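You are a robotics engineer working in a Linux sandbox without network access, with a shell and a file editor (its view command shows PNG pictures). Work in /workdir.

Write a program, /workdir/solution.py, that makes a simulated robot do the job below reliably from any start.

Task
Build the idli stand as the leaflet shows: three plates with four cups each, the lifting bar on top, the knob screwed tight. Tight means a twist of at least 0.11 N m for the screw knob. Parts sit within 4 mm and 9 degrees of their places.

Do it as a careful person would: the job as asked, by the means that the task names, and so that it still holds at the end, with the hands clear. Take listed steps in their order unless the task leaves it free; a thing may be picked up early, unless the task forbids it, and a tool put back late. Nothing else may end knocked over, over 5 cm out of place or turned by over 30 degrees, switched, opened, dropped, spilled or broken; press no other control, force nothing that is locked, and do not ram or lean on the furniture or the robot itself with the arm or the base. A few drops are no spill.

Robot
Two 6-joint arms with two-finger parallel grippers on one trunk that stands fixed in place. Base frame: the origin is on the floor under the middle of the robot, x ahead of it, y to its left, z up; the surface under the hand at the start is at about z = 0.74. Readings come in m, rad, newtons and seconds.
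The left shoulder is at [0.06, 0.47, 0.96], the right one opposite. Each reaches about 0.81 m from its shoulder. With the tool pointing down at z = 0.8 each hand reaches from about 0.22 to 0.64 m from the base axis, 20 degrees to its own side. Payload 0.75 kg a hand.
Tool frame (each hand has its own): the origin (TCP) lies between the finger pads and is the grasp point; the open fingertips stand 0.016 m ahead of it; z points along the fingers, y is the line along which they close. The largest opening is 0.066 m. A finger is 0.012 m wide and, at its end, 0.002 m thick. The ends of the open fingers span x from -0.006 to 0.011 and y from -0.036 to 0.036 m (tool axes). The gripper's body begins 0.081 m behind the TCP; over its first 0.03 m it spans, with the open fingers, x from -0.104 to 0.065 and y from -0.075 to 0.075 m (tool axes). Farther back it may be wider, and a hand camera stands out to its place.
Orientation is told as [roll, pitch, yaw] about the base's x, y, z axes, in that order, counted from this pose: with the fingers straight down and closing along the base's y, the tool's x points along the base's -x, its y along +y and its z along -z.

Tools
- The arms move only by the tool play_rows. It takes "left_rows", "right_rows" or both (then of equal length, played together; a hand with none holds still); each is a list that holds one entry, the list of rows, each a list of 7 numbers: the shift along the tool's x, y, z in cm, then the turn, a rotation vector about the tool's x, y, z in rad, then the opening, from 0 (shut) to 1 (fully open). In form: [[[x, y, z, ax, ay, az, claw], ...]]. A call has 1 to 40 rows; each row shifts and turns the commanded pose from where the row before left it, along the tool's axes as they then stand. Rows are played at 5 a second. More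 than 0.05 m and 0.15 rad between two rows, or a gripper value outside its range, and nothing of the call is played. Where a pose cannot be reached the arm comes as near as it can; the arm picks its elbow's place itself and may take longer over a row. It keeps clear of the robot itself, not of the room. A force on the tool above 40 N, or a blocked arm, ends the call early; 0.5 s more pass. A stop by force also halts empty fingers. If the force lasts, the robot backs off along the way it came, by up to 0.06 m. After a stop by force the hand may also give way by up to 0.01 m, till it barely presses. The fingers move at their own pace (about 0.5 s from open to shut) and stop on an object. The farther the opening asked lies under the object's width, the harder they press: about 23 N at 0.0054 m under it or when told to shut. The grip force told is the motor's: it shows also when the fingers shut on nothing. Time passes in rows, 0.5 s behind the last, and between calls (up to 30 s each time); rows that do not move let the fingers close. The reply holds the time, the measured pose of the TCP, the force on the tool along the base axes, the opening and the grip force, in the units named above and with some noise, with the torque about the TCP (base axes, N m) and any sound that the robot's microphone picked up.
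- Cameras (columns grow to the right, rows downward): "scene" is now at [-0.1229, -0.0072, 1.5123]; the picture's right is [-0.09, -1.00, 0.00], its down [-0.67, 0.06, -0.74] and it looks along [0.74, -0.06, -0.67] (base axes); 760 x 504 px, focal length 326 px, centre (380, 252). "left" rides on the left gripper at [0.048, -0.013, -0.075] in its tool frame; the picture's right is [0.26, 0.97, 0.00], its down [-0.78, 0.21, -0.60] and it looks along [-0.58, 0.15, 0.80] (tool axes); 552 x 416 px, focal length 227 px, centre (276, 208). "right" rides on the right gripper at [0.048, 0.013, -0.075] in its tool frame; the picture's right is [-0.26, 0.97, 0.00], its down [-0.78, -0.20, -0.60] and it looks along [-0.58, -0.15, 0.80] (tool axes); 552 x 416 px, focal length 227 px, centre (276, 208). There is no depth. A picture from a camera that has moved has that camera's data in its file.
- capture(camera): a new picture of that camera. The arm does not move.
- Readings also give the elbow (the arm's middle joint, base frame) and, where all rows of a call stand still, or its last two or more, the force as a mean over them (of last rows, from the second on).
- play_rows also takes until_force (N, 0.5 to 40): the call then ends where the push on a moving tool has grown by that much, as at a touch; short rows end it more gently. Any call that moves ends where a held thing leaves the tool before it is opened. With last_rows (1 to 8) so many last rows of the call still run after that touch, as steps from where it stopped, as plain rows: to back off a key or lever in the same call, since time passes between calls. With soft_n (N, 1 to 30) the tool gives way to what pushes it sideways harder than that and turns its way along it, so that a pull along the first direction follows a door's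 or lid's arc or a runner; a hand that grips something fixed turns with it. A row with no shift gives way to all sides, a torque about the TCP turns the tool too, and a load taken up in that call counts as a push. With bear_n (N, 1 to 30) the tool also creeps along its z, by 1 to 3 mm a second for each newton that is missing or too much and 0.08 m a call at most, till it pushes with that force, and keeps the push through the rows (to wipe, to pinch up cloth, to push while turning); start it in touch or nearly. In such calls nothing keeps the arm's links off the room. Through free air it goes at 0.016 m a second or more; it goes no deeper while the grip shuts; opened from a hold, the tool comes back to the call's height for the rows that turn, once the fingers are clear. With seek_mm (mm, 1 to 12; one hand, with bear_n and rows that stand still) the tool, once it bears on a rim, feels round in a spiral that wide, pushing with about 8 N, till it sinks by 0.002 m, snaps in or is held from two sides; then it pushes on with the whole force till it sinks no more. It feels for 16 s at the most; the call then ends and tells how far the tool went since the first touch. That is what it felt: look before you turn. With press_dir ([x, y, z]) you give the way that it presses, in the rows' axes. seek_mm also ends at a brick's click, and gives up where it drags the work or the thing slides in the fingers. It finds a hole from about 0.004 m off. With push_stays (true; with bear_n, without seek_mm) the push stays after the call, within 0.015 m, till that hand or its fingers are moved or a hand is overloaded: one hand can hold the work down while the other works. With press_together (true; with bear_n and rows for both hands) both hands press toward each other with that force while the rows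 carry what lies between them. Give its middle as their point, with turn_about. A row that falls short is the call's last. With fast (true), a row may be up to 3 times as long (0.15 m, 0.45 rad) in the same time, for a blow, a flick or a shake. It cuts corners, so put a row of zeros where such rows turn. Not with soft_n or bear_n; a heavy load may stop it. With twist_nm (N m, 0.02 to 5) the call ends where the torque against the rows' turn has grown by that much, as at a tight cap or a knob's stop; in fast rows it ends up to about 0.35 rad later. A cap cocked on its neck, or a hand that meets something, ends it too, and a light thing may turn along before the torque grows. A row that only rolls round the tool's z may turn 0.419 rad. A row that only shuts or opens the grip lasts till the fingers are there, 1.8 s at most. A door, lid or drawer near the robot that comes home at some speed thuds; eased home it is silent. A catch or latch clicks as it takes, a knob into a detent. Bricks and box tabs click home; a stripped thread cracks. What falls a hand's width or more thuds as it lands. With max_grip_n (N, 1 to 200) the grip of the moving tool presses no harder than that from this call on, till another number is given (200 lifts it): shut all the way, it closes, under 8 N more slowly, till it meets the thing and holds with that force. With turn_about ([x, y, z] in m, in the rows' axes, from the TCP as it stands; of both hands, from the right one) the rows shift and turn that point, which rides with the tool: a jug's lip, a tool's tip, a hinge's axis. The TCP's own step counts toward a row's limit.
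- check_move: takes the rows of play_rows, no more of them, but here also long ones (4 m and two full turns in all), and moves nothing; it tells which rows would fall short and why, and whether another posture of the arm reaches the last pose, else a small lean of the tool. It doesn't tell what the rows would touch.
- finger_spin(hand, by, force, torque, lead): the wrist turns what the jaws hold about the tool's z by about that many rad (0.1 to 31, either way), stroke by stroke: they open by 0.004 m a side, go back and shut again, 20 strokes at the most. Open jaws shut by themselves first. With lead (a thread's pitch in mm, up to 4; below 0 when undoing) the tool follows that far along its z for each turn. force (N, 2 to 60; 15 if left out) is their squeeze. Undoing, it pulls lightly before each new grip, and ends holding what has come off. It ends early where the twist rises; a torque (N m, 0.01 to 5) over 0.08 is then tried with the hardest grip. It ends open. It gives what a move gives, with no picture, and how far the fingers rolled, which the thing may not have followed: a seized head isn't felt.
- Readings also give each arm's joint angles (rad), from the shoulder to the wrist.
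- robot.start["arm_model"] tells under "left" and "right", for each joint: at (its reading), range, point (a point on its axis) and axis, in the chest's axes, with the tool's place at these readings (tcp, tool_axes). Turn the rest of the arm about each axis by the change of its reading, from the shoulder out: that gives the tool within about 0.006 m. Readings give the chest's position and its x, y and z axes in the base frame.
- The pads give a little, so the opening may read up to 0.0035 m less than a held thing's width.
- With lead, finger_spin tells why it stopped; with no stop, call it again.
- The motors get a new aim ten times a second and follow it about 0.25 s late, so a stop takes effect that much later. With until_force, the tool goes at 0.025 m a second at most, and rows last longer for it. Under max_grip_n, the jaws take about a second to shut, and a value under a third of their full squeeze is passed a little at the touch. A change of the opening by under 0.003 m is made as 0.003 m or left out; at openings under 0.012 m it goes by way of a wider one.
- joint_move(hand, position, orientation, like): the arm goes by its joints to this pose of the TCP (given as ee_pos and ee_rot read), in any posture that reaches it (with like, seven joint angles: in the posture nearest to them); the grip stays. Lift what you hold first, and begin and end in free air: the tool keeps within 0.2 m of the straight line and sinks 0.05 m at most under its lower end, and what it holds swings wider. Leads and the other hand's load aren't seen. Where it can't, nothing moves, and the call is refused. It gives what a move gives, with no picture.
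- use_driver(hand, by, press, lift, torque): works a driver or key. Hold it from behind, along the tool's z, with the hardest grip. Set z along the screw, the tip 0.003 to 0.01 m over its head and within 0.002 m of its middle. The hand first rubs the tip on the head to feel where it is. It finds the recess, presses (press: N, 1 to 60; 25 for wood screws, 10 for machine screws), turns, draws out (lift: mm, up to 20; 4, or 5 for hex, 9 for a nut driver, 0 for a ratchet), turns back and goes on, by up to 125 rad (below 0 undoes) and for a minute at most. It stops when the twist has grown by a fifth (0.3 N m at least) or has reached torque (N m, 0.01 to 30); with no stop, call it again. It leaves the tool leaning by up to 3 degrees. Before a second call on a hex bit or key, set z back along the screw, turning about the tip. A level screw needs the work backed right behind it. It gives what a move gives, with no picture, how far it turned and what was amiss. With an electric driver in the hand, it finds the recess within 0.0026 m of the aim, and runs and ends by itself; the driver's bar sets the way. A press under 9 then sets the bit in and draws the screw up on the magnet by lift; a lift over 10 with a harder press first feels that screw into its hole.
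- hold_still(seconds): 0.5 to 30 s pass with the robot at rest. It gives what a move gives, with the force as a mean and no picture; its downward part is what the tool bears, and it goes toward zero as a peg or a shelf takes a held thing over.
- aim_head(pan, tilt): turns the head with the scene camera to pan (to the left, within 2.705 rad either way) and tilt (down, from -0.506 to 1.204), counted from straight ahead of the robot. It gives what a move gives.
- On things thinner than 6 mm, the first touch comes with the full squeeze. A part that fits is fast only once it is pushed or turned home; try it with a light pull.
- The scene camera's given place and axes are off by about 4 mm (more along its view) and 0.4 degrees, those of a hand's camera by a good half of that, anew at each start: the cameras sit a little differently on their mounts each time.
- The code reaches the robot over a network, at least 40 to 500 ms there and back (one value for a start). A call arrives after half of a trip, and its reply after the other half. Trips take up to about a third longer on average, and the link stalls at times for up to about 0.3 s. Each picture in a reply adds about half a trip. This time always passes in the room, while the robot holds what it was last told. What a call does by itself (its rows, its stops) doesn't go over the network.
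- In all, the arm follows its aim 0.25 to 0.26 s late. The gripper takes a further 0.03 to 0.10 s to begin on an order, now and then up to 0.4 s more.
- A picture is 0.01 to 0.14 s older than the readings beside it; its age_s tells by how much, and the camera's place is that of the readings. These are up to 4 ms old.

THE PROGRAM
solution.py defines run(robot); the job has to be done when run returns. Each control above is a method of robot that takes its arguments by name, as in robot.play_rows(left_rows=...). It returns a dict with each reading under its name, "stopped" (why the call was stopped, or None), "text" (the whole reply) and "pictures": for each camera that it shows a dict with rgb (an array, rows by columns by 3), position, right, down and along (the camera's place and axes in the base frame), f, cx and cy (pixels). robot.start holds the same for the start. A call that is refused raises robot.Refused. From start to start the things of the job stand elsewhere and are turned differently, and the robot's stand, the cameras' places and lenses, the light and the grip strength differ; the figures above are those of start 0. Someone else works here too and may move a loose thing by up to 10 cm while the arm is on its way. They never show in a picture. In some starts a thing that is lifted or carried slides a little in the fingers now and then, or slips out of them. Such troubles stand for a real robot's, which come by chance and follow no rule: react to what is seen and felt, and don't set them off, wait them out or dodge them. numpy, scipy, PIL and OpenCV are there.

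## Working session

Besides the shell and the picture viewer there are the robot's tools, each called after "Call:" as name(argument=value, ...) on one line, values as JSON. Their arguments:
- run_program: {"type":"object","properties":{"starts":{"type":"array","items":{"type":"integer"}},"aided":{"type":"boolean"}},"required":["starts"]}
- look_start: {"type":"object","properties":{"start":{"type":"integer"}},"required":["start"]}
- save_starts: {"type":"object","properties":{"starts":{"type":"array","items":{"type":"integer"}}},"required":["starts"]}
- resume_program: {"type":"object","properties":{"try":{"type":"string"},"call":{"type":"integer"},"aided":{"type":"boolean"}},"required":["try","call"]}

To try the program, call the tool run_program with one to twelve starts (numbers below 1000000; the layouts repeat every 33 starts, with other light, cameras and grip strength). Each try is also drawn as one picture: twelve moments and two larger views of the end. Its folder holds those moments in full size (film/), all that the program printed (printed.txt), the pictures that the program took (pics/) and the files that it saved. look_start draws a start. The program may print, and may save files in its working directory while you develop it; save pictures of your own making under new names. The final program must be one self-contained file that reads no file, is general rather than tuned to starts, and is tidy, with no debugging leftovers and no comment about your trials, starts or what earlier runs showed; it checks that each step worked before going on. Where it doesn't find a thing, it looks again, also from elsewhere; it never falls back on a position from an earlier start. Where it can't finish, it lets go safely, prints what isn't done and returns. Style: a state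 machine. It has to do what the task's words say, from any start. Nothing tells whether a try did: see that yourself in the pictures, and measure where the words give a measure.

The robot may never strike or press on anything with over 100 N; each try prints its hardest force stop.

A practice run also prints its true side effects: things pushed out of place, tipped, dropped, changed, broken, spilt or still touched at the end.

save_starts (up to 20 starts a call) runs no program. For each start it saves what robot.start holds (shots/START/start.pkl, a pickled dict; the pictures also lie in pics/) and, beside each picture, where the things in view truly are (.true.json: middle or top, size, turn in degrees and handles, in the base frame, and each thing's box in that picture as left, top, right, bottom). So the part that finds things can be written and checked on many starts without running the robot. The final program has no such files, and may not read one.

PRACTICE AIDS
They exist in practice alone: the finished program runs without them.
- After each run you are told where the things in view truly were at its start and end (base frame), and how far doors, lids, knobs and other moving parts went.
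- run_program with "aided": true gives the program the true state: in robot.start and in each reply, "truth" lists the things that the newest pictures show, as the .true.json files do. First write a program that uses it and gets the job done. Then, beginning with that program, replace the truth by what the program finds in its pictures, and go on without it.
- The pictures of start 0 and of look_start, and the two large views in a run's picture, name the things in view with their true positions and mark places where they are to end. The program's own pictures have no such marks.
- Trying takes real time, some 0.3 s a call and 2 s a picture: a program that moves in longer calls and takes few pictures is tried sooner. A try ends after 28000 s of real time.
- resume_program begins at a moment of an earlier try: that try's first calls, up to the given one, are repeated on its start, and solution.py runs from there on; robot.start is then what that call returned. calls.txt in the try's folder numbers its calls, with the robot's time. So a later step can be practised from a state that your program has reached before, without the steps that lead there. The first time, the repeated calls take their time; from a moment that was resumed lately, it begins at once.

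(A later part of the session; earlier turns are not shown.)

```bash
cd /workdir && cat src/a_*.py src/b_*.py src/c_*.py
```

```text
"""Builds the idli stand: three plates with four cups each, the lifting bar and the knob.

The parts are found by fitting their outlines to the pictures.  The same fits calibrate the arms, whose
readings are some degrees off.  A state machine (Job) takes the leaflet's steps in order and looks at the
result of each before it goes on.
"""
from functools import lru_cache
from itertools import product

import cv2
import numpy as np
from scipy.spatial.transform import Rotation

MM = 1e-3
DEG = np.pi / 180
UP = np.array([0., 0., 1.])
TABLE = 0.74
MAT = TABLE + 9 * MM


# ---------------------------------------------------------------- geometry

def unit(v):
    return v / np.maximum(np.linalg.norm(v, axis=-1, keepdims=True), 1e-12)


def wrap(angle, period=2 * np.pi):
    return (angle + period / 2) % period - period / 2


def toward(heading):
    return np.array([np.cos(heading), np.sin(heading), 0.])


def bearing(v):
    return np.arctan2(v[1], v[0])


def skew(v):
    return np.array([[0, -v[2], v[1]], [v[2], 0, -v[0]], [-v[1], v[0], 0]])


def turn(vector):
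    return cv2.Rodrigues(np.array(vector, float))[0]


def turn_vector(R):
    return Rotation.from_matrix(R).as_rotvec()


def ry(angle):
    c, s = np.cos(angle), np.sin(angle)
    return np.array([[c, 0, s], [0, 1, 0], [-s, 0, c]])


def rz(angle):
    c, s = np.cos(angle), np.sin(angle)
    return np.array([[c, -s, 0], [s, c, 0], [0, 0, 1]])


class Pose:
    """A place p with axes R."""

    def __init__(self, p=(0, 0, 0), R=np.eye(3)):
        self.p, self.R = np.array(p, float), R

    def __matmul__(self, other):
        return Pose(self.p + self.R @ other.p, self.R @ other.R)

    def __add__(self, shift):
        return Pose(self.p + shift, self.R)

    def __sub__(self, other):
        """The shift and the turn (six numbers, outer axes) that lead from other to this pose."""
        return np.r_[self.p - other.p, turn_vector(self.R @ other.R.T)]

    def moved(self, twist):
        return Pose(self.p + twist[:3], turn(twist[3:]) @ self.R)

    def inverse(self):
        return Pose(-self.p @ self.R, self.R.T)

    def outer(self, points):
        return self.p + np.asarray(points) @ self.R.T

    def inner(self, points):
        return (points - self.p) @ self.R

    @property
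    def axis(self):
        return self.R[:, 2]

    @property
    def yaw(self):
        return bearing(self.R[:, 0])

    @property
    def tilt(self):
        return np.arccos(np.clip(self.R[2, 2], -1, 1))


def carried(origin, point):
    """Matrix that restates a twist about origin as a twist about point."""
    matrix = np.eye(6)
    matrix[:3, 3:] = -skew(point - origin)
    return matrix


def both(R):
    return np.kron(np.eye(2), R)


# ---------------------------------------------------------------- kinematics

DOWN = np.diag([-1., 1., -1.])
UPPER_ARM, FOREARM, HAND = np.array([0.05955, 0, 0.3]), 0.3, 0.2


def tool_axes(heading, lean):
    """Axes of a tool that closes level and whose fingers lean from straight down toward a heading."""
    return rz(heading) @ ry(-lean) @ DOWN


class Chain:
    """The joints of one arm."""

    def __init__(self, side):
        self.sign = 1 if side == 'right' else -1
        self.shoulder = np.array([0.06, -0.47 * self.sign, 0.96])

    def links(self, q):
        """The tool's pose, a point on each joint's axis, and those axes."""
        s = self.sign
        upper = rz(s * q[0]) @ ry(q[1])
        lower = upper @ ry(q[2])
        rolled = lower @ rz(s * q[3])
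        tool = rolled @ ry(q[4]) @ rz(s * q[5])
        elbow = self.shoulder + upper @ UPPER_ARM
        wrist = elbow + FOREARM * lower[:, 2]
        points = np.array([self.shoulder, self.shoulder, elbow, wrist, wrist, wrist])
        axes = np.array([s * UP, upper[:, 1], upper[:, 1], s * lower[:, 2], rolled[:, 1], s * tool[:, 2]])
        return Pose(wrist + HAND * tool[:, 2], tool), points, axes

    def pose(self, q):
        return self.links(q)[0]

    def jacobian(self, q):
        tool, points, axes = self.links(q)
        return np.r_[np.cross(axes, tool.p - points).T, axes.T]

    def torques(self, q, load):
        """The torques that the links' weight and a load (kg) in the hand put on the joints."""
        tool, points, axes = self.links(q)
        centres = np.array([(points[0] + points[2]) / 2, (points[2] + points[3]) / 2,
                            points[3] + 0.09 * tool.axis, tool.p])
        borne = np.array([1.0, 0.9, 0.9, load]) * (np.array([1, 2, 5, 5]) >= np.arange(6)[:, None])
        moments = borne @ centres - borne.sum(1)[:, None] * points
        return 9.81 * (axes[:, 1] * moments[:, 0] - axes[:, 0] * moments[:, 1])

    def solve(self, pose):
        """The joint angles that give this pose with the elbow up and the wrist not flipped, or None."""
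        s, length = self.sign, np.linalg.norm(UPPER_ARM)
        w = pose.p - HAND * pose.axis - self.shoulder
        cosine = (w @ w - length ** 2 - FOREARM ** 2) / (2 * length * FOREARM)
        if abs(cosine) > 1:
            return None
        bend, crank = np.arccos(cosine), np.arctan2(UPPER_ARM[0], UPPER_ARM[2])
        shoulder = (np.arctan2(np.hypot(w[0], w[1]), w[2]) - crank
                    - np.arctan2(FOREARM * np.sin(bend), length + FOREARM * cosine))
        M = (rz(bearing(w)) @ ry(shoulder + bend + crank)).T @ pose.R
        return np.array([s * bearing(w), shoulder, bend + crank, s * np.arctan2(M[1, 2], M[0, 2]),
                         np.arccos(np.clip(M[2, 2], -1, 1)), s * np.arctan2(M[2, 1], -M[2, 0])])


# A finger as three convex pieces (mm, tool axes, y counted outward from the half opening).
FINGER = [MM * np.array(piece) for piece in (
    [[x, y, 16] for x in (-1.5, 7.5) for y in (0, 2)] + [[19.5, y, -37] for y in (3, 22)]
    + [[x, y, -61] for x in (-27, 19) for y in (7, 26)],
    [[17 + 10 * np.cos(a), y, -50.5 + 10 * np.sin(a)] for a in np.arange(8) * np.pi / 4 for y in (6, 26)],
    [[x, y, z] for x in (-27, 19) for y in (7, 26) for z in (-61, -81)])]


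def fingers(gap):
    return [(piece + [0, gap / 2, 0]) * [1, side, 1] for piece in FINGER for side in (1, -1)]


# ---------------------------------------------------------------- the parts' shapes

def cylinders(pose, solids):
    """Rows of middle, axis, radius and half height for solids given as x, y, radius, bottom, top."""
    middles = pose.outer(np.c_[solids[:, :2], solids[:, 3:].mean(1)])
    return np.c_[middles, np.tile(pose.axis, (len(solids), 1)), solids[:, 2], (solids[:, 4] - solids[:, 3]) / 2]


def split(points, solids):
    """Each point's height along each cylinder and its offset across it."""
    offsets = points[:, None] - solids[:, :3]
    heights = (offsets * solids[:, 3:6]).sum(2)
    return heights, offsets - heights[..., None] * solids[:, 3:6]


def hidden(points, eye, solids, skin):
    """Tells which points are hidden from the eye by cylinders made smaller by skin."""
    (h0, r0), (h1, r1) = split(points, solids), split(eye[None], solids)
    half, rise, run = solids[:, 7] - skin, h1 - h0 + 1e-12, r1 - r0
    a, b = (-half - h0) / rise, (half - h0) / rise
    enter, leave = np.maximum(np.minimum(a, b), 0), np.minimum(np.maximum(a, b), 1)
    nearest = np.clip(-(r0 * run).sum(2) / ((run * run).sum(2) + 1e-12), enter, leave)
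    inside = np.linalg.norm(r0 + nearest[..., None] * run, axis=2) < solids[:, 6] - skin
    return (inside & (enter < leave)).any(1)


def clearance(points, solids):
    """Each point's distance from the nearest cylinder, below zero inside."""
    heights, across = split(points, solids)
    a, b = np.linalg.norm(across, axis=2) - solids[:, 6], np.abs(heights) - solids[:, 7]
    return (np.hypot(np.maximum(a, 0), np.maximum(b, 0)) + np.minimum(np.maximum(a, b), 0)).min(1)


def ring(radius, z, count, weight=1., x=0., y=0.):
    """Rows of point, tangent and weight along a level circle (mm)."""
    a = (np.arange(count) + 0.5) * 2 * np.pi / count
    return np.c_[x + radius * np.cos(a), y + radius * np.sin(a), z + 0 * a, -np.sin(a), np.cos(a), 0 * a, weight + 0 * a]


def line(start, end, count, weight=1.):
    span = np.subtract(end, start)
    points = start + (np.arange(count)[:, None] + 0.5) / count * span
    return np.c_[points, np.tile([*unit(span), weight], (count, 1))]


def square(half, z, count, weight=1.):
    corners = [rz(k * np.pi / 2) @ [half, half, z] for k in range(5)]
    return np.concatenate([line(a, b, count, weight) for a, b in zip(corners, corners[1:])])


class Shape:
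    """A kind of part, in mm, with the origin under its middle.

    edges are fixed curves; cones (bottom radius, bottom, top radius, top, points, weight) and boxes (middle,
    half sizes, point spacing, weight of inner edges) add the edges that depend on the point of view; solids
    (x, y, radius, bottom, top) hide edges and have to be kept clear of; period is the turn after which the
    part looks the same, 0 for a round one; tilts (degrees) are the ways in which it may lie.
    """

    def __init__(self, name, period, mass, edges, solids, cones=(), boxes=(), tilts=(0,), dark=False):
        self.name, self.period, self.mass, self.tilts, self.dark = name, period, mass, tilts, dark
        self.edges, self.cones, self.boxes = np.concatenate(edges), cones, boxes
        self.solids = MM * np.array(solids, float)
        self.height = self.solids[:, 4].max()
        self.radius = (np.hypot(*self.solids[:, :2].T) + self.solids[:, 2]).max()

    def lowest(self, pose):
        solids = cylinders(pose, self.solids)
        return (solids[:, 2] - solids[:, 7] * abs(pose.axis[2]) - solids[:, 6] * np.sin(pose.tilt)).min()

    def resting(self, place, R):
        """The pose with these axes in which the part lies on a surface, its middle over place."""
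        pose = Pose(place - self.height / 2 * R[:, 2], R)
        return pose + (place[2] - self.lowest(pose)) * UP

    def attitudes(self, tilt):
        """Axes for all the ways in which the part may be turned at a tilt (degrees)."""
        turns = np.arange(0, self.period or 0.1, 7.5 * DEG) if tilt % 180 == 0 else np.arange(16) * np.pi / 8
        return [rz(angle) @ ry(tilt * DEG) for angle in turns]

    def flanks(self, eye):
        for r0, z0, r1, z1, count, weight in self.cones:
            level = r0 + (r1 - r0) * (eye[2] - z0) / (z1 - z0)
            if abs(level) < np.hypot(eye[0], eye[1]):
                for side in (1, -1):
                    out = toward(bearing(eye) + side * np.arccos(level / np.hypot(eye[0], eye[1])))
                    yield line(r0 * out + z0 * UP, r1 * out + z1 * UP, count, weight)

    def box_edges(self, eye):
        for middle, half, spacing, inner in self.boxes:
            for along in range(3):
                a, b, span = (along + 1) % 3, (along + 2) % 3, np.eye(3)[along] * (half[along] - 1)
                for i, j in ((1, 1), (1, -1), (-1, 1), (-1, -1)):
                    faces = int(i * (eye[a] - middle[a]) > half[a]) + int(j * (eye[b] - middle[b]) > half[b])
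                    count = int(2 * half[along] / spacing)
                    if faces and count:
                        centre = middle + i * half[a] * np.eye(3)[a] + j * half[b] * np.eye(3)[b]
                        yield line(centre - span, centre + span, count, 1. if faces == 1 else inner)

    def outline(self, pose, eye):
        """Points, tangents and weights of the edges that the part at this pose shows to the eye."""
        local = pose.inner(eye)
        rows = np.concatenate([self.edges, *self.flanks(local / MM), *self.box_edges(local / MM)])
        rows = rows[~hidden(MM * rows[:, :3], local, cylinders(Pose(), self.solids), 0.4 * MM)]
        return pose.outer(MM * rows[:, :3]), rows[:, 3:6] @ pose.R.T, rows[:, 6]


HOLES = [48 * toward(np.pi / 4 + k * np.pi / 2) for k in range(4)]

PLATE = Shape('plate', np.pi / 2, 0.2,
              [ring(76, 3, 72), square(5.3, 50, 2), ring(11, 50, 14, 0.5)]
              + [ring(20.5, 3, 24, 1, x, y) for x, y, _ in HOLES],
              [(0, 0, 76, 0, 3), (0, 0, 11, 2, 50)], cones=[(11, 5, 11, 48, 8, 1)])
CUP = Shape('cup', 0, 0.04, [ring(24.3, 32, 48), ring(24.5, 18, 36, 0.6), ring(16, 0, 20, 0.4)],
            [(0, 0, 24.5, 18, 32), (0, 0, 18, 8, 19), (0, 0, 16, 0, 9)],
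            cones=[(24.5, 18, 24.5, 32, 5, 1), (16, 0, 20, 18, 5, 0.7)], tilts=(0, 64, 180))
STAND = Shape('stand', np.pi / 2, 0., [ring(69.7, 4.6, 72), ring(11.7, 25, 16, 0.6), ring(14, 6.6, 16, 0.6), square(4.9, 183, 2, 0.7)],
              [(0, 0, 69.7, 0, 4.6), (0, 0, 12, 4, 25), (0, 0, 5.2, 24, 183), (0, 0, 3, 182, 202)],
              cones=[(14, 7, 11.7, 25, 4, 0.7), (2.9, 188, 2.9, 201, 4, 1), (4.9, 183, 2.9, 188, 2, 0.7)],
              boxes=[((0, 0, 104), (4.9, 4.9, 79), 6, 0.6)])
BAR = Shape('bar', np.pi, 0.03, [ring(11.7, 13, 16, 0.6), ring(11.7, 0, 16, 0.5), square(5.3, 13, 3, 1.5)],
            [(0, 0, 11.7, 0, 13)] + [(x, 0, 7.5, 2, 11.5) for x in (-41, -30, -18, 18, 30, 41)],
            boxes=[((x, 0, 6.8), (18, 8.1, 5), 4, 0.1) for x in (-29.4, 29.4)], dark=True)
KNOB = Shape('knob', 0, 0.02, [ring(14, 26, 28, 0.6), ring(16, 11, 28, 0.7), ring(8.3, 0, 14, 0.5)],
             [(0, 0, 16, 11, 22), (0, 0, 14, 21, 26), (0, 0, 8.3, 0, 12)],
             cones=[(16, 11, 16, 22, 4, 1), (16, 22, 14, 26, 2, 1), (8.3, 0, 8.3, 11, 3, 1)], tilts=(0, 90, 180), dark=True)

# ---------------------------------------------------------------- pictures

def sample(image, pixels):
    """Interpolated values of an image at an array (rows, columns, 2) of places, zero outside."""
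    pixels = np.clip(pixels, -9, 9999).astype(np.float32)
    return np.concatenate([cv2.remap(image, pixels[k:k + 30000], None, cv2.INTER_LINEAR)
                           for k in range(0, len(pixels), 30000)])


def picture_pose(picture):
    u, _, v = np.linalg.svd(np.array([picture['right'], picture['down'], picture['along']]).T)
    return Pose(picture['position'], u @ v)


class Fit:
    """A part's pose in one picture: how well it fits, and the equations rows @ twist = values that it gives."""

    def __init__(self, pose, quality=0., share=0., weight=0., rows=None, values=None):
        self.pose, self.quality, self.share, self.rows, self.values = pose, quality, share, rows, values
        self.evidence = quality * np.sqrt(weight)


class View:
    """A picture, with the best known pose of its camera."""

    def __init__(self, picture, camera):
        self.camera, self.pose = camera, camera.pose()
        self.focal, self.centre = picture['f'], np.array([picture['cx'], picture['cy']]) - 0.5
        image = np.asarray(picture['rgb'], np.float32)
        self.image = cv2.GaussianBlur(image * (180 / np.percentile(image, 80)), (0, 0), 0.7)
        self.free = np.ones(image.shape[:2], np.float32)
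        for piece in camera.blinds():
            pixels = cv2.convexHull(self.project(piece).astype(np.int32))
            cv2.fillConvexPoly(self.free, pixels, 0)
            cv2.polylines(self.free, [pixels], True, 0, 13)
        gx, gy = cv2.Sobel(self.image, -1, 1, 0) / 8, cv2.Sobel(self.image, -1, 0, 1) / 8
        tensor = cv2.GaussianBlur(np.dstack([(gx * gx).sum(2), (gy * gy).sum(2), (gx * gy).sum(2)]), (0, 0), 0.6)
        energy = tensor[..., 0] + tensor[..., 1]
        self.noise = np.sqrt(np.percentile(energy, 35))
        strength = self.free / (energy + (1.2 + 2 * self.noise) ** 2)
        directions = np.dstack([tensor[..., 0] - tensor[..., 1], 2 * tensor[..., 2]]) * strength[..., None]
        self.directions = {0: directions.astype(np.float32)}

    def project(self, points):
        local = self.pose.inner(points)
        return local[..., :2] / np.maximum(local[..., 2:], 0.004) * self.focal + self.centre

    def slopes(self, points, origin):
        """How the points' pixels move with a twist about origin: an array (point, 2, 6)."""
        local = self.pose.inner(points)
        depth = np.maximum(local[:, 2], 0.004)[:, None, None]
        shift = (self.pose.R.T[:2] - local[:, :2, None] / depth * self.pose.axis) * self.focal / depth
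        return np.concatenate([shift, np.cross((points - origin)[:, None], shift)], axis=2)

    def visible(self, shape, pose, solids):
        """Points, pixels, normals and weights of the part's edges in sight, and their share of all its edges."""
        points, tangents, weights = shape.outline(pose, self.pose.p)
        pixels = self.project(points)
        keep = (sample(self.free, pixels[None])[0] > 0.99) & (self.pose.inner(points)[:, 2] > 0.02)
        if keep.any() and len(solids):
            keep[keep] = ~hidden(points[keep], self.pose.p, solids, -0.5 * MM)
        along = unit(self.project(points + 1e-4 * tangents) - pixels)
        return points[keep], pixels[keep], along[keep, ::-1] * [1, -1], weights[keep], weights @ keep / weights.sum()

    def agreement(self, pixels, normals, weights, blur=0):
        """For each set of pixels: 1 where all lie on edges across their normals, 0 on none."""
        if blur not in self.directions:
            self.directions[blur] = cv2.GaussianBlur(self.directions[0], (0, 0), blur)
        doubled = np.c_[normals[:, 0] ** 2 - normals[:, 1] ** 2, 2 * normals[:, 0] * normals[:, 1]]
        return np.einsum('spk,pk->s', sample(self.directions[blur], pixels), doubled * weights[:, None]) / weights.sum()

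    def edges(self, pixels, normals, reach):
        """The offset of the likeliest edge along each normal, and how far to trust it."""
        steps = np.arange(-reach - 1, reach + 1.01, 0.5)
        path = pixels[:, None] + steps[:, None] * normals[:, None]
        profile = sample(self.image, path)
        slope = np.linalg.norm(profile[:, 2:] - profile[:, :-2], axis=2)
        peaks = (slope[:, 1:-1] > slope[:, :-2]) & (slope[:, 1:-1] >= slope[:, 2:])
        merit = peaks * np.minimum(slope[:, 1:-1], 25) * np.exp(-(steps[2:-2] / reach) ** 2)
        best, every = merit.argmax(1), np.arange(len(pixels))
        a, b, c = (slope[every, best + k] for k in range(3))
        offsets = steps[best + 2] + 0.25 * (a - c) / np.minimum(a - 2 * b + c, -1e-6)
        trust = np.clip((b - 1.5 * self.noise) / (2 + 3 * self.noise), 0, 1) * (merit.max(1) > 0)
        return np.clip(offsets, -reach, reach), trust * (sample(self.free, path).min(1) > 0.99)

    def refine(self, shape, pose, doubt, solids, reaches=(3, 2, 2, 1.5, 1.5)):
        """Draws the outline onto the picture's edges; doubt is the covariance of the pose that it starts from."""
        start, firmness = pose, np.linalg.inv(doubt)
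        for reach in reaches:
            points, pixels, normals, weights, share = self.visible(shape, pose, solids)
            if len(points) < 10:
                return Fit(pose)
            offsets, trust = self.edges(pixels, normals, reach)
            rows = np.einsum('pk,pkj->pj', normals, self.slopes(points, pose.p))
            span = np.linalg.norm(np.ptp(pixels, axis=0))
            trust *= weights * min(1, span / len(points), 60 / len(points)) / 0.45 ** 2
            pull, step = firmness @ (start - pose), np.zeros(6)
            for softness in (reach, 0.5 * reach, 0.35 * reach):
                w = trust / (1 + ((offsets - rows @ step) / softness) ** 2) ** 2
                information, drive = rows.T @ (w[:, None] * rows), rows.T @ (w * offsets)
                step = np.linalg.solve(information + firmness, drive + pull)
            pose = pose.moved(step)
        quality = self.agreement((pixels + self.slopes(points, pose.p) @ step)[None], normals, weights)[0]
        return Fit(pose, quality, share, weights.sum(), np.sqrt(w)[:, None] * rows, np.sqrt(w) * (offsets - rows @ step))

    def best_shift(self, pixels, normals, weights, slopes, doubt):
        """The change of some unknowns, drawn from doubt, that lays the pixels best onto edges."""
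        random, mean, spread = np.random.default_rng(0), np.zeros(len(doubt)), doubt
        for count in (1500, 400, 300, 300):
            tried = random.multivariate_normal(mean, spread, count, check_valid='ignore')
            moves = np.tensordot(tried, slopes, (1, 2))
            blur = 3 if moves.std(0).mean() > 4 else 1.5
            scores = self.agreement(pixels + moves, normals, weights, blur)
            best = tried[np.argsort(-scores)[:12]]
            near = best[np.argsort(np.abs(np.tensordot(best - best[0], slopes, (1, 2))).mean((1, 2)))[:8]]
            mean, spread = near[:4].mean(0), 1.5 * np.cov(near.T) + 0.005 * doubt
        return mean

    def locate(self, shape, pose, doubt, solids, enough=0.6):
        """The best fit of a part that is expected at pose."""
        fit = self.refine(shape, pose, doubt, solids)
        points, pixels, normals, weights, _ = self.visible(shape, pose, solids)
        if len(points) < 10:
            return fit
        slopes = self.slopes(points, pose.p)
        scatter = np.sqrt(np.einsum('pki,ij,pkj->p', slopes, doubt, slopes).mean())
        if fit.quality > enough and scatter < 5:
            return fit
        found = pose.moved(self.best_shift(pixels, normals, weights, slopes, doubt))
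        return max(fit, self.refine(shape, found, doubt, solids), key=lambda f: f.evidence)

    def colour(self, points):
        return sample(self.image, self.project(points)[None])[0]

    def has_tone(self, shape, pose):
        """Tells whether the picture is as black, or as pale, as the part is where it would cover it."""
        around = [0.4 * shape.radius * toward(k * np.pi / 2) for k in range(4)]
        points = np.concatenate([cylinders(pose, shape.solids)[:, :3], pose.outer(around) + shape.height / 2 * pose.axis])
        colour = np.median(self.colour(points if shape is not BAR else points[:-4]), axis=0)
        return colour.max() < 85 if shape.dark else colour.min() > 60 and np.ptp(colour) < 0.45 * colour.max()

    def scan(self, shape, poses, half, solids, count):
        """The likeliest places of a part within half (m) to each side of any of the poses, best first."""
        found = []
        for pose in poses:
            points, _, normals, weights, share = self.visible(shape, pose, solids[:0])
            if share < 0.2:
                continue
            some = slice(None, None, 1 + len(points) // 56)
            step = max(2 * MM, 1.2 * np.linalg.norm(pose.p - self.pose.p) / self.focal)
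            ticks = np.arange(-half, half + step, step)
            shifts = np.stack(np.meshgrid(ticks, ticks, [0]), -1).reshape(-1, 3)
            local = np.float32(self.pose.inner(points[some])) + np.float32(shifts @ self.pose.R)[:, None]
            pixels = local[..., :2] * (self.focal / np.maximum(local[..., 2:], 0.004)) + np.float32(self.centre)
            scores = self.agreement(pixels, normals[some], weights[some], 0.8)
            grid = scores.reshape(len(ticks), -1).astype(np.float32)
            peaks = np.flatnonzero((grid == cv2.dilate(grid, np.ones((7, 7)))) & (grid > 0.15))
            found += [(scores[k], pose + shifts[k]) for k in peaks[np.argsort(-scores[peaks])[:3]]]
        best = []
        for _, pose in sorted(found, key=lambda item: -item[0])[:30 * count]:
            middle = pose.outer(shape.height / 2 * UP)
            taken = len(solids) and clearance(middle[None], solids)[0] < 0.008
            twins = sum(np.linalg.norm(middle - other.outer(shape.height / 2 * UP)) < 0.02 for other in best)
            if not taken and twins < 3 and self.has_tone(shape, pose):
                best.append(pose)
            if len(best) == count:
                break
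        return best
```

```bash
cd /workdir && cat src/d_*.py src/e_*.py src/f_*.py
```

```text
# ---------------------------------------------------------------- what is known about the room and the arms

def spread(*sigmas):
    """Covariance of a pose from the standard deviations of x, y, z (mm) and of the turns about them (degrees)."""
    return np.diag((np.array(sigmas) * np.repeat([MM, DEG], 3)) ** 2)


class Estimate:
    """One Kalman filter over the arms' errors, the cameras' mounts and the parts' poses."""

    def __init__(self):
        self.covariance, self.members = np.zeros((0, 0)), []

    def enrol(self, member, doubt):
        member.span = slice(len(self.covariance), len(self.covariance) + len(doubt))
        self.covariance = np.pad(self.covariance, (0, len(doubt)))
        self.members.append(member)
        self.fade(member.span, 0, doubt)

    def fade(self, span, keep, added):
        self.covariance[span] *= keep
        self.covariance[:, span] *= keep
        self.covariance[span, span] += added

    def blank(self):
        return np.zeros((6, len(self.covariance)))

    def correct(self, rows, values, limit):
        """Takes in rows @ change = values (unit noise), unless that is more surprising than limit."""
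        cross = self.covariance @ rows.T
        inverse = np.linalg.inv(rows @ cross + np.eye(len(values)))
        if values @ inverse @ values > limit:
            return False
        change = cross @ inverse @ values
        self.covariance -= cross @ inverse @ cross.T
        self.covariance = (self.covariance + self.covariance.T) / 2
        for member in self.members:
            member.adjust(change[member.span])
        return True


class Wrist:
    """Where an arm's tool truly is, given its joint readings.

    The unknowns are the joints' zero errors, their bending under load, a shift of the whole arm, and a small
    rest that changes with the posture.
    """

    REST = spread(0.45, 0.45, 0.45, 0.15, 0.15, 0.15)

    def __init__(self, estimate, chain, q):
        self.estimate, self.chain, self.q, self.seen_at, self.load = estimate, chain, q, q, 0.
        self.errors = np.zeros(19)
        sigmas = np.r_[DEG * np.array([0.6, 0.5, 0.5, 2, 2, 4]), 0.001, 0.0015, 0.004, 0.004, [2.5 * MM] * 3]
        estimate.enrol(self, np.diag(np.r_[sigmas ** 2, np.diag(self.REST)]))

    def adjust(self, change):
        self.errors += change

    def slack(self, q):
        return self.errors[:6] + np.r_[0, self.errors[6:10], 0] * self.chain.torques(q, self.load)

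    def pose(self, q=None):
        q = self.q if q is None else q
        return (self.chain.pose(q + self.slack(q)) + self.errors[10:13]).moved(self.errors[13:])

    def reading(self, pose):
        """The joint readings at which the tool truly has this pose, or None."""
        q = self.chain.solve(pose.moved(-self.errors[13:]) + -self.errors[10:13])
        return None if q is None else q - self.slack(q - self.errors[:6])

    def slopes(self, point):
        jacobian, matrix = self.chain.jacobian(self.q + self.slack(self.q)), self.estimate.blank()
        bending = (jacobian * self.chain.torques(self.q, self.load))[:, 1:5]
        matrix[:, self.span] = carried(self.pose().p, point) @ np.c_[jacobian, bending, np.eye(6, 3), np.eye(6)]
        return matrix

    def age(self):
        """Lets the posture's own error fade by how far the arm has moved since its last picture."""
        keep = np.exp(-0.05 - np.linalg.norm(self.q - self.seen_at) / 0.6)
        self.errors[13:] *= keep
        self.estimate.fade(slice(self.span.stop - 6, self.span.stop), keep, (1 - keep ** 2) * self.REST)
        self.seen_at = self.q


class Body:
    """Something with an estimated pose, at rest in the room or riding on a carrier (a wrist or another body)."""

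    def __init__(self, estimate, local, doubt, carrier=None):
        self.estimate, self.local, self.carrier = estimate, local, carrier
        estimate.enrol(self, doubt)

    def adjust(self, change):
        self.local = self.local.moved(change)

    def frame(self):
        return self.carrier.pose() if self.carrier else Pose()

    def pose(self):
        return self.frame() @ self.local

    def slopes(self, point):
        matrix = self.carrier.slopes(point) if self.carrier else self.estimate.blank()
        matrix[:, self.span] = carried(self.pose().p, point) @ both(self.frame().R)
        return matrix

    def reset(self, pose, doubt, carrier=None):
        """Forgets all about the body but that it is near this pose."""
        self.carrier = carrier
        self.local = self.frame().inverse() @ pose
        self.estimate.fade(self.span, 0, both(self.frame().R.T) @ doubt @ both(self.frame().R))

    def loosen(self, doubt):
        self.estimate.fade(self.span, 1, both(self.frame().R.T) @ doubt @ both(self.frame().R))


class Camera(Body):
    gap = None

    def blinds(self):
        """Convex pieces that stand in the camera's way."""
        return [self.frame().outer(piece) for piece in fingers(self.gap)] if self.carrier else []


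class Part(Body):
    def __init__(self, estimate, shape):
        super().__init__(estimate, Pose(), np.eye(6))
        self.shape, self.known, self.proven = shape, False, False

    def middle(self):
        return self.pose().outer(self.shape.height / 2 * UP)

    def solids(self):
        return cylinders(self.pose(), self.shape.solids)

    def relative_slopes(self, camera):
        point = self.pose().p
        return self.slopes(point) - camera.slopes(point)

    def doubt(self, camera):
        """Covariance of the pose as this camera would see it."""
        slopes = self.relative_slopes(camera)
        return slopes @ self.estimate.covariance @ slopes.T

    def take_in(self, fit, view, limit):
        """Uses a fit to improve all estimates; refuses one that contradicts them."""
        pose = self.pose()
        found = self.nearest_twin(view.camera.pose() @ view.pose.inverse() @ fit.pose)
        u, strengths, v = np.linalg.svd(fit.rows, full_matrices=False)
        rows = strengths[:, None] * v
        soften = np.linalg.inv(np.linalg.cholesky(np.eye(6) + rows @ spread(*[0.15] * 6) @ rows.T))
        values = u.T @ fit.values + rows @ (found - pose)
        return self.estimate.correct(soften @ rows @ self.relative_slopes(view.camera), soften @ values, limit)

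    def nearest_twin(self, pose):
        """Of the poses in which the part looks the same as in this one, the nearest to its own."""
        M = pose.R.T @ self.pose().R
        angle, period = np.arctan2(M[1, 0] - M[0, 1], M[0, 0] + M[1, 1]), self.shape.period
        return Pose(pose.p, pose.R @ rz(np.round(angle / period) * period if period else angle))


FLAT = spread(10, 10, 0.1, 0.03, 0.03, 25)
LOOSE = spread(8, 8, 4, 10, 10, 12)
SURE = 0.5


class Room:
    """The mats and the parts, as far as they have been seen."""

    def __init__(self):
        self.estimate, self.mats, self.front, self.back = Estimate(), [], 0.2, 0.9
        shapes = [STAND] + [PLATE] * 3 + [BAR, KNOB] + [CUP] * 12
        self.parts = [Part(self.estimate, shape) for shape in shapes]
        self.stand, self.bar, self.knob = self.parts[0], self.parts[4], self.parts[5]

    def loose(self, shape):
        return [part for part in self.parts if part.shape is shape and part.known and not part.carrier]

    def solids(self, *without):
        kept = [part.solids() for part in self.parts if part.known and part not in without]
        return np.concatenate([np.zeros((0, 8)), *kept])

    def find_mats(self, view):
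        """Finds the green and the blue mat; each is kept as its least and greatest x and y."""
        xs, ys = np.arange(0.15, 0.9, 0.002), np.arange(-0.65, 0.65, 0.002)
        grid = np.stack(np.meshgrid(xs, ys, [MAT], indexing='ij'), -1)[:, :, 0]
        plan = sample(view.image, view.project(grid))
        red, green, blue = np.moveaxis(plan / np.median(plan[plan.min(2) > 130], axis=0), 2, 0)
        self.mats = []
        for mask in ((green > 1.2 * red) & (green > 1.12 * blue), (blue > 1.5 * red) & (blue > 1.15 * green)):
            mask = cv2.morphologyEx(np.uint8(mask & (green > 0.15)), cv2.MORPH_OPEN, np.ones((2, 2)))
            count, labels = cv2.connectedComponents(cv2.dilate(mask, np.ones((15, 15))))
            sizes = np.bincount(labels[mask > 0], minlength=count)
            if sizes.max() > 2000:
                i, j = np.nonzero((labels == sizes.argmax()) & (mask > 0))
                self.mats.append(np.percentile(np.c_[xs[i], ys[j]], [0.1, 99.9], axis=0))
        if len(self.mats) == 2:
            self.front, self.back = min(low[0] for low, _ in self.mats), max(high[0] for _, high in self.mats)
        return len(self.mats) == 2

    def inside_mat(self, point):
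        """How far a point lies inside a mat's edge, below zero outside."""
        return max(min(*(point[:2] - low), *(high - point[:2])) for low, high in self.mats)

    def gap_middle(self):
        return (self.mats[0][0, 1] + self.mats[1][1, 1]) / 2

    def surface(self, point):
        return np.r_[point[:2], MAT if self.inside_mat(point) > 0 else TABLE]

    def accept(self, part, fit, view):
        """Takes in a good fit; a part that isn't where it was thought to be starts anew where it is seen."""
        if not (part.known and part.take_in(fit, view, 35)):
            seen = view.camera.pose() @ view.pose.inverse() @ fit.pose
            if part is self.stand:
                seen = Pose([*seen.p[:2], TABLE], rz(seen.yaw))
            part.reset(part.nearest_twin(seen) if part.known else seen, FLAT if part is self.stand else LOOSE, part.carrier)
            part.known = True
            part.take_in(fit, view, 35)
        view.pose = view.camera.pose()

    def ground(self, part):
        """Uses that a part which is seen to stand flat on a mat or the table does so exactly."""
        pose = part.pose()
        miss = Pose(self.surface(pose.p), rz(pose.yaw)) - pose
        if abs(self.inside_mat(pose.p)) > 0.025 and abs(miss[2]) < 0.004 and pose.tilt < 4 * DEG:
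            sigmas = np.array([0.3 * MM, 0.3 * DEG, 0.3 * DEG])
            self.estimate.correct(part.slopes(pose.p)[2:5] / sigmas[:, None], miss[2:5] / sigmas, 16)

    def check(self, view, part, slack=spread(1, 1, 1, 1, 1, 1)):
        """Looks for a known part where it should be.  Tells True, False, or None where it is out of sight."""
        solids = self.solids(part)
        if view.visible(part.shape, part.pose(), solids)[4] < 0.25:
            return None
        fit = view.locate(part.shape, part.pose(), 2 * part.doubt(view.camera) + slack, solids)
        if fit.quality > SURE and fit.share > 0.2:
            self.accept(part, fit, view)
            return True
        return False

    def in_full_view(self, view, part):
        return view.visible(part.shape, part.pose(), self.solids(part))[4] > 0.7

    def discover(self, view, shape, low, high, tilts):
        """Looks for the parts of a shape whose places are not known, between two corners of the table."""
        missing = [part for part in self.parts if part.shape is shape and not part.known]
        if not missing:
            return
        centres = [np.array([x, y, 0]) for x in np.arange(max(low[0], self.front - 0.045) + 0.04, high[0] + 0.04, 0.08)
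                   for y in np.arange(low[1] + 0.04, high[1] + 0.04, 0.08)]
        places = [centre + TABLE * UP if shape is STAND else self.surface(centre) for centre in centres]
        fits = []
        for tilt in tilts:
            poses = [shape.resting(place, R) for place in places for R in shape.attitudes(tilt)]
            for pose in view.scan(shape, poses, 0.04, self.solids(), 3 * len(missing) + 5):
                if shape is not STAND:
                    pose = self.settled(shape, pose, view)
                fits.append(view.refine(shape, pose, FLAT if shape is STAND else LOOSE / 4, self.solids()))
        for fit in sorted(fits, key=lambda f: -f.evidence):
            middle = fit.pose.outer(shape.height / 2 * UP)
            free = all(np.linalg.norm(middle - part.middle()) > 0.75 * min(shape.radius, part.shape.radius) + 0.012
                       for part in self.parts if part.known)
            if missing and free and fit.quality > SURE and fit.share > 0.4:
                missing[0].carrier, missing[0].proven = None, False
                self.accept(missing.pop(0), fit, view)

    def settled(self, shape, pose, view):
        """The pose moved along the line of sight till the part lies on the surface that is under it."""
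        ray = pose.p - view.pose.p
        return pose + ray / ray[2] * (self.surface(pose.p)[2] - shape.lowest(pose))

# ---------------------------------------------------------------- moving an arm

class Trouble(Exception):
    """A step has not worked out."""


@lru_cache(maxsize=64)
def hand_balls(sign, gap):
    """Balls (x, y, z, radius in tool axes) that stand for the fingers and, after them, the gripper's body."""
    cuts = [(16, -1.5, 7.5, 0, 2), (8, -4, 9, 0.7, 4.5), (-2, -7.5, 11.5, 1.6, 8), (-14, -11.5, 14.5, 2.7, 13),
            (-27, -16, 17.5, 4, 18), (-40, -20, 21, 5, 23), (-52, -25, 27, 6, 26), (-68, -27, 19, 7, 26)]
    tips = [[x, side * (y + gap / 2 / MM), z, 0] for z, *ends in cuts
            for x in np.linspace(*ends[:2], 2 + int(ends[1] - ends[0]) // 12) for y in ends[2:] for side in (1, -1)]
    body = ([[x, y, -95, 15] for x in (-9, 9) for y in np.linspace(-63, 63, 8)]
            + [[x, y, z, 18] for x in (-89, -70) for y in (-10, 10) for z in (-114, -124)]
            + [[-42, 0, -126, 16], [55, 13 * sign, -85, 14], [35, 10 * sign, -92, 9],
               [0, 0, -125, 30], [0, 0, -160, 32], [0, 0, -200, 38]])
    return MM * np.array(tips + body)


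def eased(count):
    """Shares of a way for count rows: it starts gently and ends more gently still."""
    t = np.arange(1, count + 1) / count
    speeds = np.minimum(np.minimum(t * count / 2, 1), ((1 - t) * count / 3.5 + 0.25) ** 2)
    return np.cumsum(speeds) / speeds.sum()


class Arm:
    """Brings a tool to true poses, making up for the joints' errors, sag and friction."""

    STIFFNESS = np.array([43, 265, 227, 10.4, 37, 10.4])
    SIGHT = unit(np.array([-0.24, 0, 0.97]))

    def __init__(self, robot, side, room):
        self.robot, self.side, self.room = robot, side, room
        self.chain = Chain(side)
        self.wrist = Wrist(room.estimate, self.chain, np.delete(robot.start[side + '_joint angles'], 2))
        self.mount = self.told_pose(robot.start).inverse() @ picture_pose(robot.start['pictures'][side])
        self.camera = Camera(room.estimate, self.mount, spread(1.6, 1.6, 1.6, 0.22, 0.22, 0.22), self.wrist)
        self.command, self.way, self.learnt = self.wrist.q, np.zeros(6), np.zeros((2, 6))
        self.held, self.opening, self.aligned, self.in_step, self.aim = None, 0.066, False, False, self.command
        self.home = Pose([0.27, -0.45 * self.chain.sign, 1.08], tool_axes(0, 0))
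        self.sense(robot.start)

    # ------------------------------------------------------------ readings

    def told_pose(self, reply):
        return Pose(reply[self.side + '_ee_pos'], Rotation.from_euler('xyz', reply[self.side + '_ee_rot']).as_matrix() @ DOWN)

    def follow(self, q, told):
        """Sets the joint readings to those near q that agree best with the told pose of the tool."""
        weighted = self.chain.jacobian(q).T * np.repeat([1e2, 10], 3)
        self.wrist.q = q + np.linalg.solve(weighted @ self.chain.jacobian(q) + 0.3 * np.eye(6),
                                           weighted @ (told - self.chain.pose(q)))

    def sense(self, reply):
        self.follow(np.delete(reply[self.side + '_joint angles'], 2), self.told_pose(reply))
        self.gap = self.camera.gap = reply[self.side + '_finger_gap']
        self.force = np.array(reply[self.side + '_ft_force'])
        return reply

    def pose(self):
        return self.wrist.pose()

    def picture(self):
        picture = self.robot.capture(camera=self.side)['pictures'][self.side]
        self.follow(self.wrist.q, picture_pose(picture) @ self.mount.inverse())
        self.wrist.age()
        view = View(picture, self.camera)
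        if not self.aligned:
            self.align(view)
        return view

    def align(self, view):
        """Gets a first idea of the joints' zero errors by laying all known parts onto a picture."""
        seen = [view.visible(part.shape, part.pose(), self.room.solids(part)) for part in self.room.parts if part.known]
        points, pixels, normals, weights = (np.concatenate([edges[k] for edges in seen]) for k in range(4))
        if len(points) > 60:
            some, span = slice(None, None, 1 + len(points) // 400), self.wrist.span
            slopes = -view.slopes(points[some], view.pose.p) @ self.wrist.slopes(view.pose.p)[:, span]
            doubt = self.room.estimate.covariance[span, span] + np.diag(np.r_[[0] * 10, 6e-3, 6e-3, 0, [0] * 6] ** 2)
            self.wrist.adjust(view.best_shift(pixels[some], normals[some], weights[some], slopes, doubt))
            view.pose, self.aligned = self.camera.pose(), True

    # ------------------------------------------------------------ planning

    def posture(self, pose, spare=0.):
        """Joint readings for a true pose, well within the joints' ranges and off the straight arm, or None."""
        q = self.wrist.reading(pose)
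        low, high = np.array([-2.2, -1.6, 0.42, -2.7, 0.25, -2.9]), np.array([2.2, 1.18, 2.95, 2.7, 2.1, 2.9])
        return q if q is not None and (q > low + spare).all() and (q < high - spare).all() else None

    def viewpoint(self, point, R, distance):
        """The tool's pose with these axes from which the camera sees a point clear of the fingers."""
        return Pose(point - R @ (distance * self.SIGHT + self.mount.p), R)

    def trace(self, poses, start=None, straight=True):
        """Legs (arrays of joint readings) through the poses, or None where one is out of reach."""
        q, legs = self.wrist.q if start is None else start, []
        for pose in poses:
            here, end = self.wrist.pose(q), self.posture(pose)
            if end is None:
                return None
            twist = pose - here
            shares = np.linspace(0, 1, 3 + int(np.linalg.norm(twist[:3]) / 0.012 + np.abs(end - q).max() / 0.1))
            between = [self.wrist.reading(here.moved(s * twist)) if straight else q + s * (end - q) for s in shares[1:-1]]
            if any(step is None for step in between):
                return None
            leg = np.array([q, *between, end])
            if np.abs(np.diff(leg, axis=0)).max() > 0.35 or leg[:, 4].min() < min(0.2, q[4]) or leg[:, 2].min() < min(0.36, q[2]):
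                return None
            legs.append(leg)
            q = end
        return legs

    def room_at(self, q, solids, gap, load=()):
        """The least distance of arm, fingers and the load's balls from the solids, the room and the robot."""
        tool, joints, _ = self.chain.links(q + self.wrist.slack(q))
        balls = np.concatenate([hand_balls(self.chain.sign, round(gap, 3)), np.reshape(load, (-1, 4))])
        points = np.r_[(tool + self.wrist.errors[10:13]).outer(balls[:, :3]), np.linspace(joints[2], joints[3], 8)]
        radii = np.r_[balls[:, 3], [0.036] * 8]
        x, y, z = points.T
        ground = np.full(len(points), TABLE)
        for low, high in self.room.mats:
            ground[((points[:, :2] > low - 0.006) & (points[:, :2] < high + 0.006)).all(1)] = MAT
        platform = np.hypot(np.maximum(x - 0.195, 0), np.maximum(z - 0.848, 0))
        turret = np.maximum(np.hypot(x - 0.06, np.abs(y) - 0.47) - 0.08, z - 1.02)
        leaflet = np.maximum(self.room.back + 0.055 + 0.2 * (z - TABLE) - x, np.abs(y - self.room.gap_middle()) - 0.22)
        distances = np.minimum.reduce([z - ground, y + 0.6, platform, turret, leaflet]) - radii
        reach = np.linalg.norm(solids[:, None, :3] - points[::6], axis=2).min(1) - np.hypot(solids[:, 6], solids[:, 7])
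        near = solids[reach < 0.1]
        return min(distances.min(), (clearance(points, near) - radii).min()) if len(near) else distances.min()

    def load_balls(self, shape, local):
        """Balls in tool axes along the rims of a part that is held at the local pose."""
        rims = [ring(r, z, 6 + int(r / 0.004), 0, x, y)[:, :3] for x, y, r, *ends in shape.solids for z in ends]
        points = local.outer(np.concatenate(rims))
        return np.c_[points, np.zeros(len(points))]

    def is_clear(self, legs, margin):
        """Tells whether a way keeps the margin, or near its ends at least the room that there is."""
        path, solids = np.concatenate(legs), self.room.solids(self.held)
        load = self.load_balls(self.held.shape, self.held.local) if self.held else ()
        places = np.array([self.chain.pose(q).p for q in path])
        needed = np.full(len(path), margin)
        for end in (0, -1):
            there = self.room_at(path[end], solids, self.gap, load) - 1.5 * MM
            needed = np.minimum(needed, there + 0.12 * np.linalg.norm(places - places[end], axis=1))
        order = np.argsort(np.arange(len(path)) % 4, kind='stable')
        return all(self.room_at(path[k], solids, self.gap, load) > needed[k] for k in order)

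    def detours(self, goal):
        """Lists of poses by way of which the goal may be reached, the likeliest first."""
        here, random = self.pose(), np.random.default_rng(0)
        yield []
        for height in (0, 0.83, 0.87, 0.92, 0.98, 1.03):
            level = max(height, here.p[2], goal.p[2])
            yield [pose + (level - pose.p[2]) * UP for pose in (here, goal) if level > pose.p[2] + 0.01]
        for attempt in range(400):
            vias = []
            for pose, share in ((here, 0.3), (goal, 0.7)):
                place = pose.p + random.choice([0, share]) * (goal.p + here.p - 2 * pose.p) / 2
                place = place + random.normal(0, 0.015 + attempt / 5000, 3)
                place[2] = max(here.p[2], goal.p[2]) + random.uniform(-0.02, 0.04 + attempt / 2000)
                vias.append(Pose(place, rz(random.normal(0, 0.1 + attempt / 300)) @ pose.R))
            middle = vias[0].moved((vias[1] - vias[0]) / 2)
            middle = Pose(middle.p + random.normal(0, 0.05, 3) * [1, 1, 0], rz(random.uniform(-np.pi, np.pi)) @ goal.R)
            yield vias if attempt % 2 else [vias[0], middle, vias[1]]

    def route(self, goal):
        for vias in self.detours(goal):
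            legs = self.trace([*vias, goal], straight=self.held is not None)
            if legs and self.is_clear(legs, 0.018):
                return legs
        return None

    # ------------------------------------------------------------ moving

    def lag(self, q):
        """Command minus reading for each joint: while it turns backward, and while it turns forward."""
        own = self.chain.torques(q, 0)
        shoulder, roll = own[1] - 6, -20 * own[3]
        table = [[-4, -36 - 3.8 * shoulder, -17, roll - 3, -4, -4], [3, -2 - 1.3 * shoulder, 1, roll + 3, 5, 4]]
        return 1e-3 * np.array(table) - (self.chain.torques(q, self.wrist.load) - own) / self.STIFFNESS + self.learnt

    def timed(self, leg, step):
        """The readings to aim at, row by row, for a leg that is to be run at step (m) a row."""
        places = np.array([self.chain.pose(q).p for q in leg])
        rows = np.maximum(np.linalg.norm(np.diff(places, axis=0), axis=1) / step,
                          np.abs(np.diff(leg, axis=0)).max(1) / min(0.1, 6 * step))
        marks = np.r_[0, np.cumsum(rows + 1e-9)]
        return np.array([np.interp(eased(3 + int(marks[-1] + 0.5)) * marks[-1], marks, joint) for joint in leg.T]).T

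    def rows(self, aims):
        """Rows for play_rows that bring the joints to these readings, and the command and way after each."""
        way, last, pose, rows, states = self.way, self.wrist.q, self.chain.pose(self.command), [], []
        for q in aims:
            way, last = np.clip(way + (q - last) / 0.0008, -1, 1), q
            backward, forward = self.lag(q)
            command = q + backward + (forward - backward) * (way + 1) / 2
            goal = self.chain.pose(command)
            twist = goal - pose
            count = 1 + int(max(np.linalg.norm(twist[:3]) / 0.048, np.linalg.norm(twist[3:]) / 0.145))
            for _ in range(count):
                step = both(pose.R.T) @ twist / count
                rows.append([*(100 * step[:3]).tolist(), *step[3:].tolist(), self.opening / 0.066])
                states.append((command, way))
                pose = pose.moved(twist / count)
        return rows, states

    def play(self, legs, step, free):
        """Runs the legs.  In free air the arm's lag is learnt on the way."""
        rows, states = self.rows(np.concatenate([self.timed(leg, step) for leg in legs]))
        for first in range(0, len(rows), 40):
            reply = self.sense(self.robot.play_rows(**{self.side + '_rows': [rows[first:first + 40]]}))
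            self.command, self.way = states[min(first + 40, len(rows)) - 1]
            if reply['stopped'] or any('out of reach' in key for key in reply):
                self.lose_step()
                raise Trouble(f"the {self.side} arm was stopped: {reply['stopped'] or 'out of reach'}")
        backward, forward = self.lag(self.wrist.q)
        self.aim, lag = legs[-1][-1], self.command - self.wrist.q
        if free:
            miss = np.clip(lag - np.where(self.way > 0, forward, backward), -0.01, 0.01) * (np.abs(self.way) > 0.99)
            self.learnt += (0.3 if step > 0.012 else 0.7) * miss * [self.way < 0, self.way > 0]
            backward, forward = self.lag(self.wrist.q)
        self.way = np.clip(2 * (lag - backward) / np.maximum(forward - backward, 0.002) - 1, -1, 1)

    def move(self, poses, step=0.012, free=True, pressing=False):
        """Goes straight through the poses; when pressing, from where it last aimed and not from where it is."""
        legs = self.trace(poses, self.aim if pressing else None)
        if legs is None:
            raise Trouble(f'the {self.side} arm cannot reach')
        self.play(legs, step, free and not pressing)

    def travel(self, goal):
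        """Goes to a pose through free air."""
        if not self.in_step:
            self.jump(self.wrist.q + self.lag(self.wrist.q).mean(0))
        legs = self.route(goal)
        if legs is None:
            raise Trouble(f'the {self.side} arm finds no free way')
        self.play(legs, 0.022 if self.held else 0.035, True)

    def settle(self, goal, within=1.2 * MM):
        """Corrects the tool's pose in free air till it is within a distance of the goal."""
        for _ in range(4):
            miss = goal - self.pose()
            if np.linalg.norm(miss[:3]) < within and np.linalg.norm(miss[3:]) < within / 0.1:
                return
            self.move([goal], 0.004)

    def park(self):
        if np.linalg.norm(self.pose().p - self.home.p) > 0.05:
            self.travel(self.home)

    def lose_step(self):
        """Notes that the robot has set the command by itself, to about where the tool is."""
        self.command, self.way, self.in_step = self.wrist.q, np.zeros(6), False

    def jump(self, q):
        """Goes by the joints, in free air, to a known command."""
        pose = self.chain.pose(q)
        self.sense(self.robot.joint_move(hand=self.side, position=pose.p.tolist(), like=np.insert(q, 2, 0).tolist(),
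                                         orientation=Rotation.from_matrix(pose.R @ DOWN).as_euler('xyz').tolist()))
        self.command, self.way, self.in_step = q, np.zeros(6), True

    # ------------------------------------------------------------ the fingers

    def grip(self, opening, **options):
        self.opening = opening
        self.sense(self.robot.play_rows(**{self.side + '_rows': [[[0.] * 6 + [opening / 0.066]] * 2]}, **options))

    def take(self, part, pose):
        """Notes that the fingers have closed on a part, which is now near this pose."""
        self.held, self.wrist.load = part, part.shape.mass
        part.reset(pose, spread(1.5, 1.5, 1.5, 3, 3, 3), self.wrist)

    def drop(self, carrier=None):
        """Notes that the held part is no longer held, and is now on a carrier or loose."""
        part, pose = self.held, self.held.pose()
        self.held, self.wrist.load = None, 0.
        part.reset(pose, spread(2, 2, 2, 4, 4, 4), carrier)

    def tool_for(self, pose):
        """The tool's pose that brings the held part to this pose."""
        return pose @ self.held.local.inverse()
```

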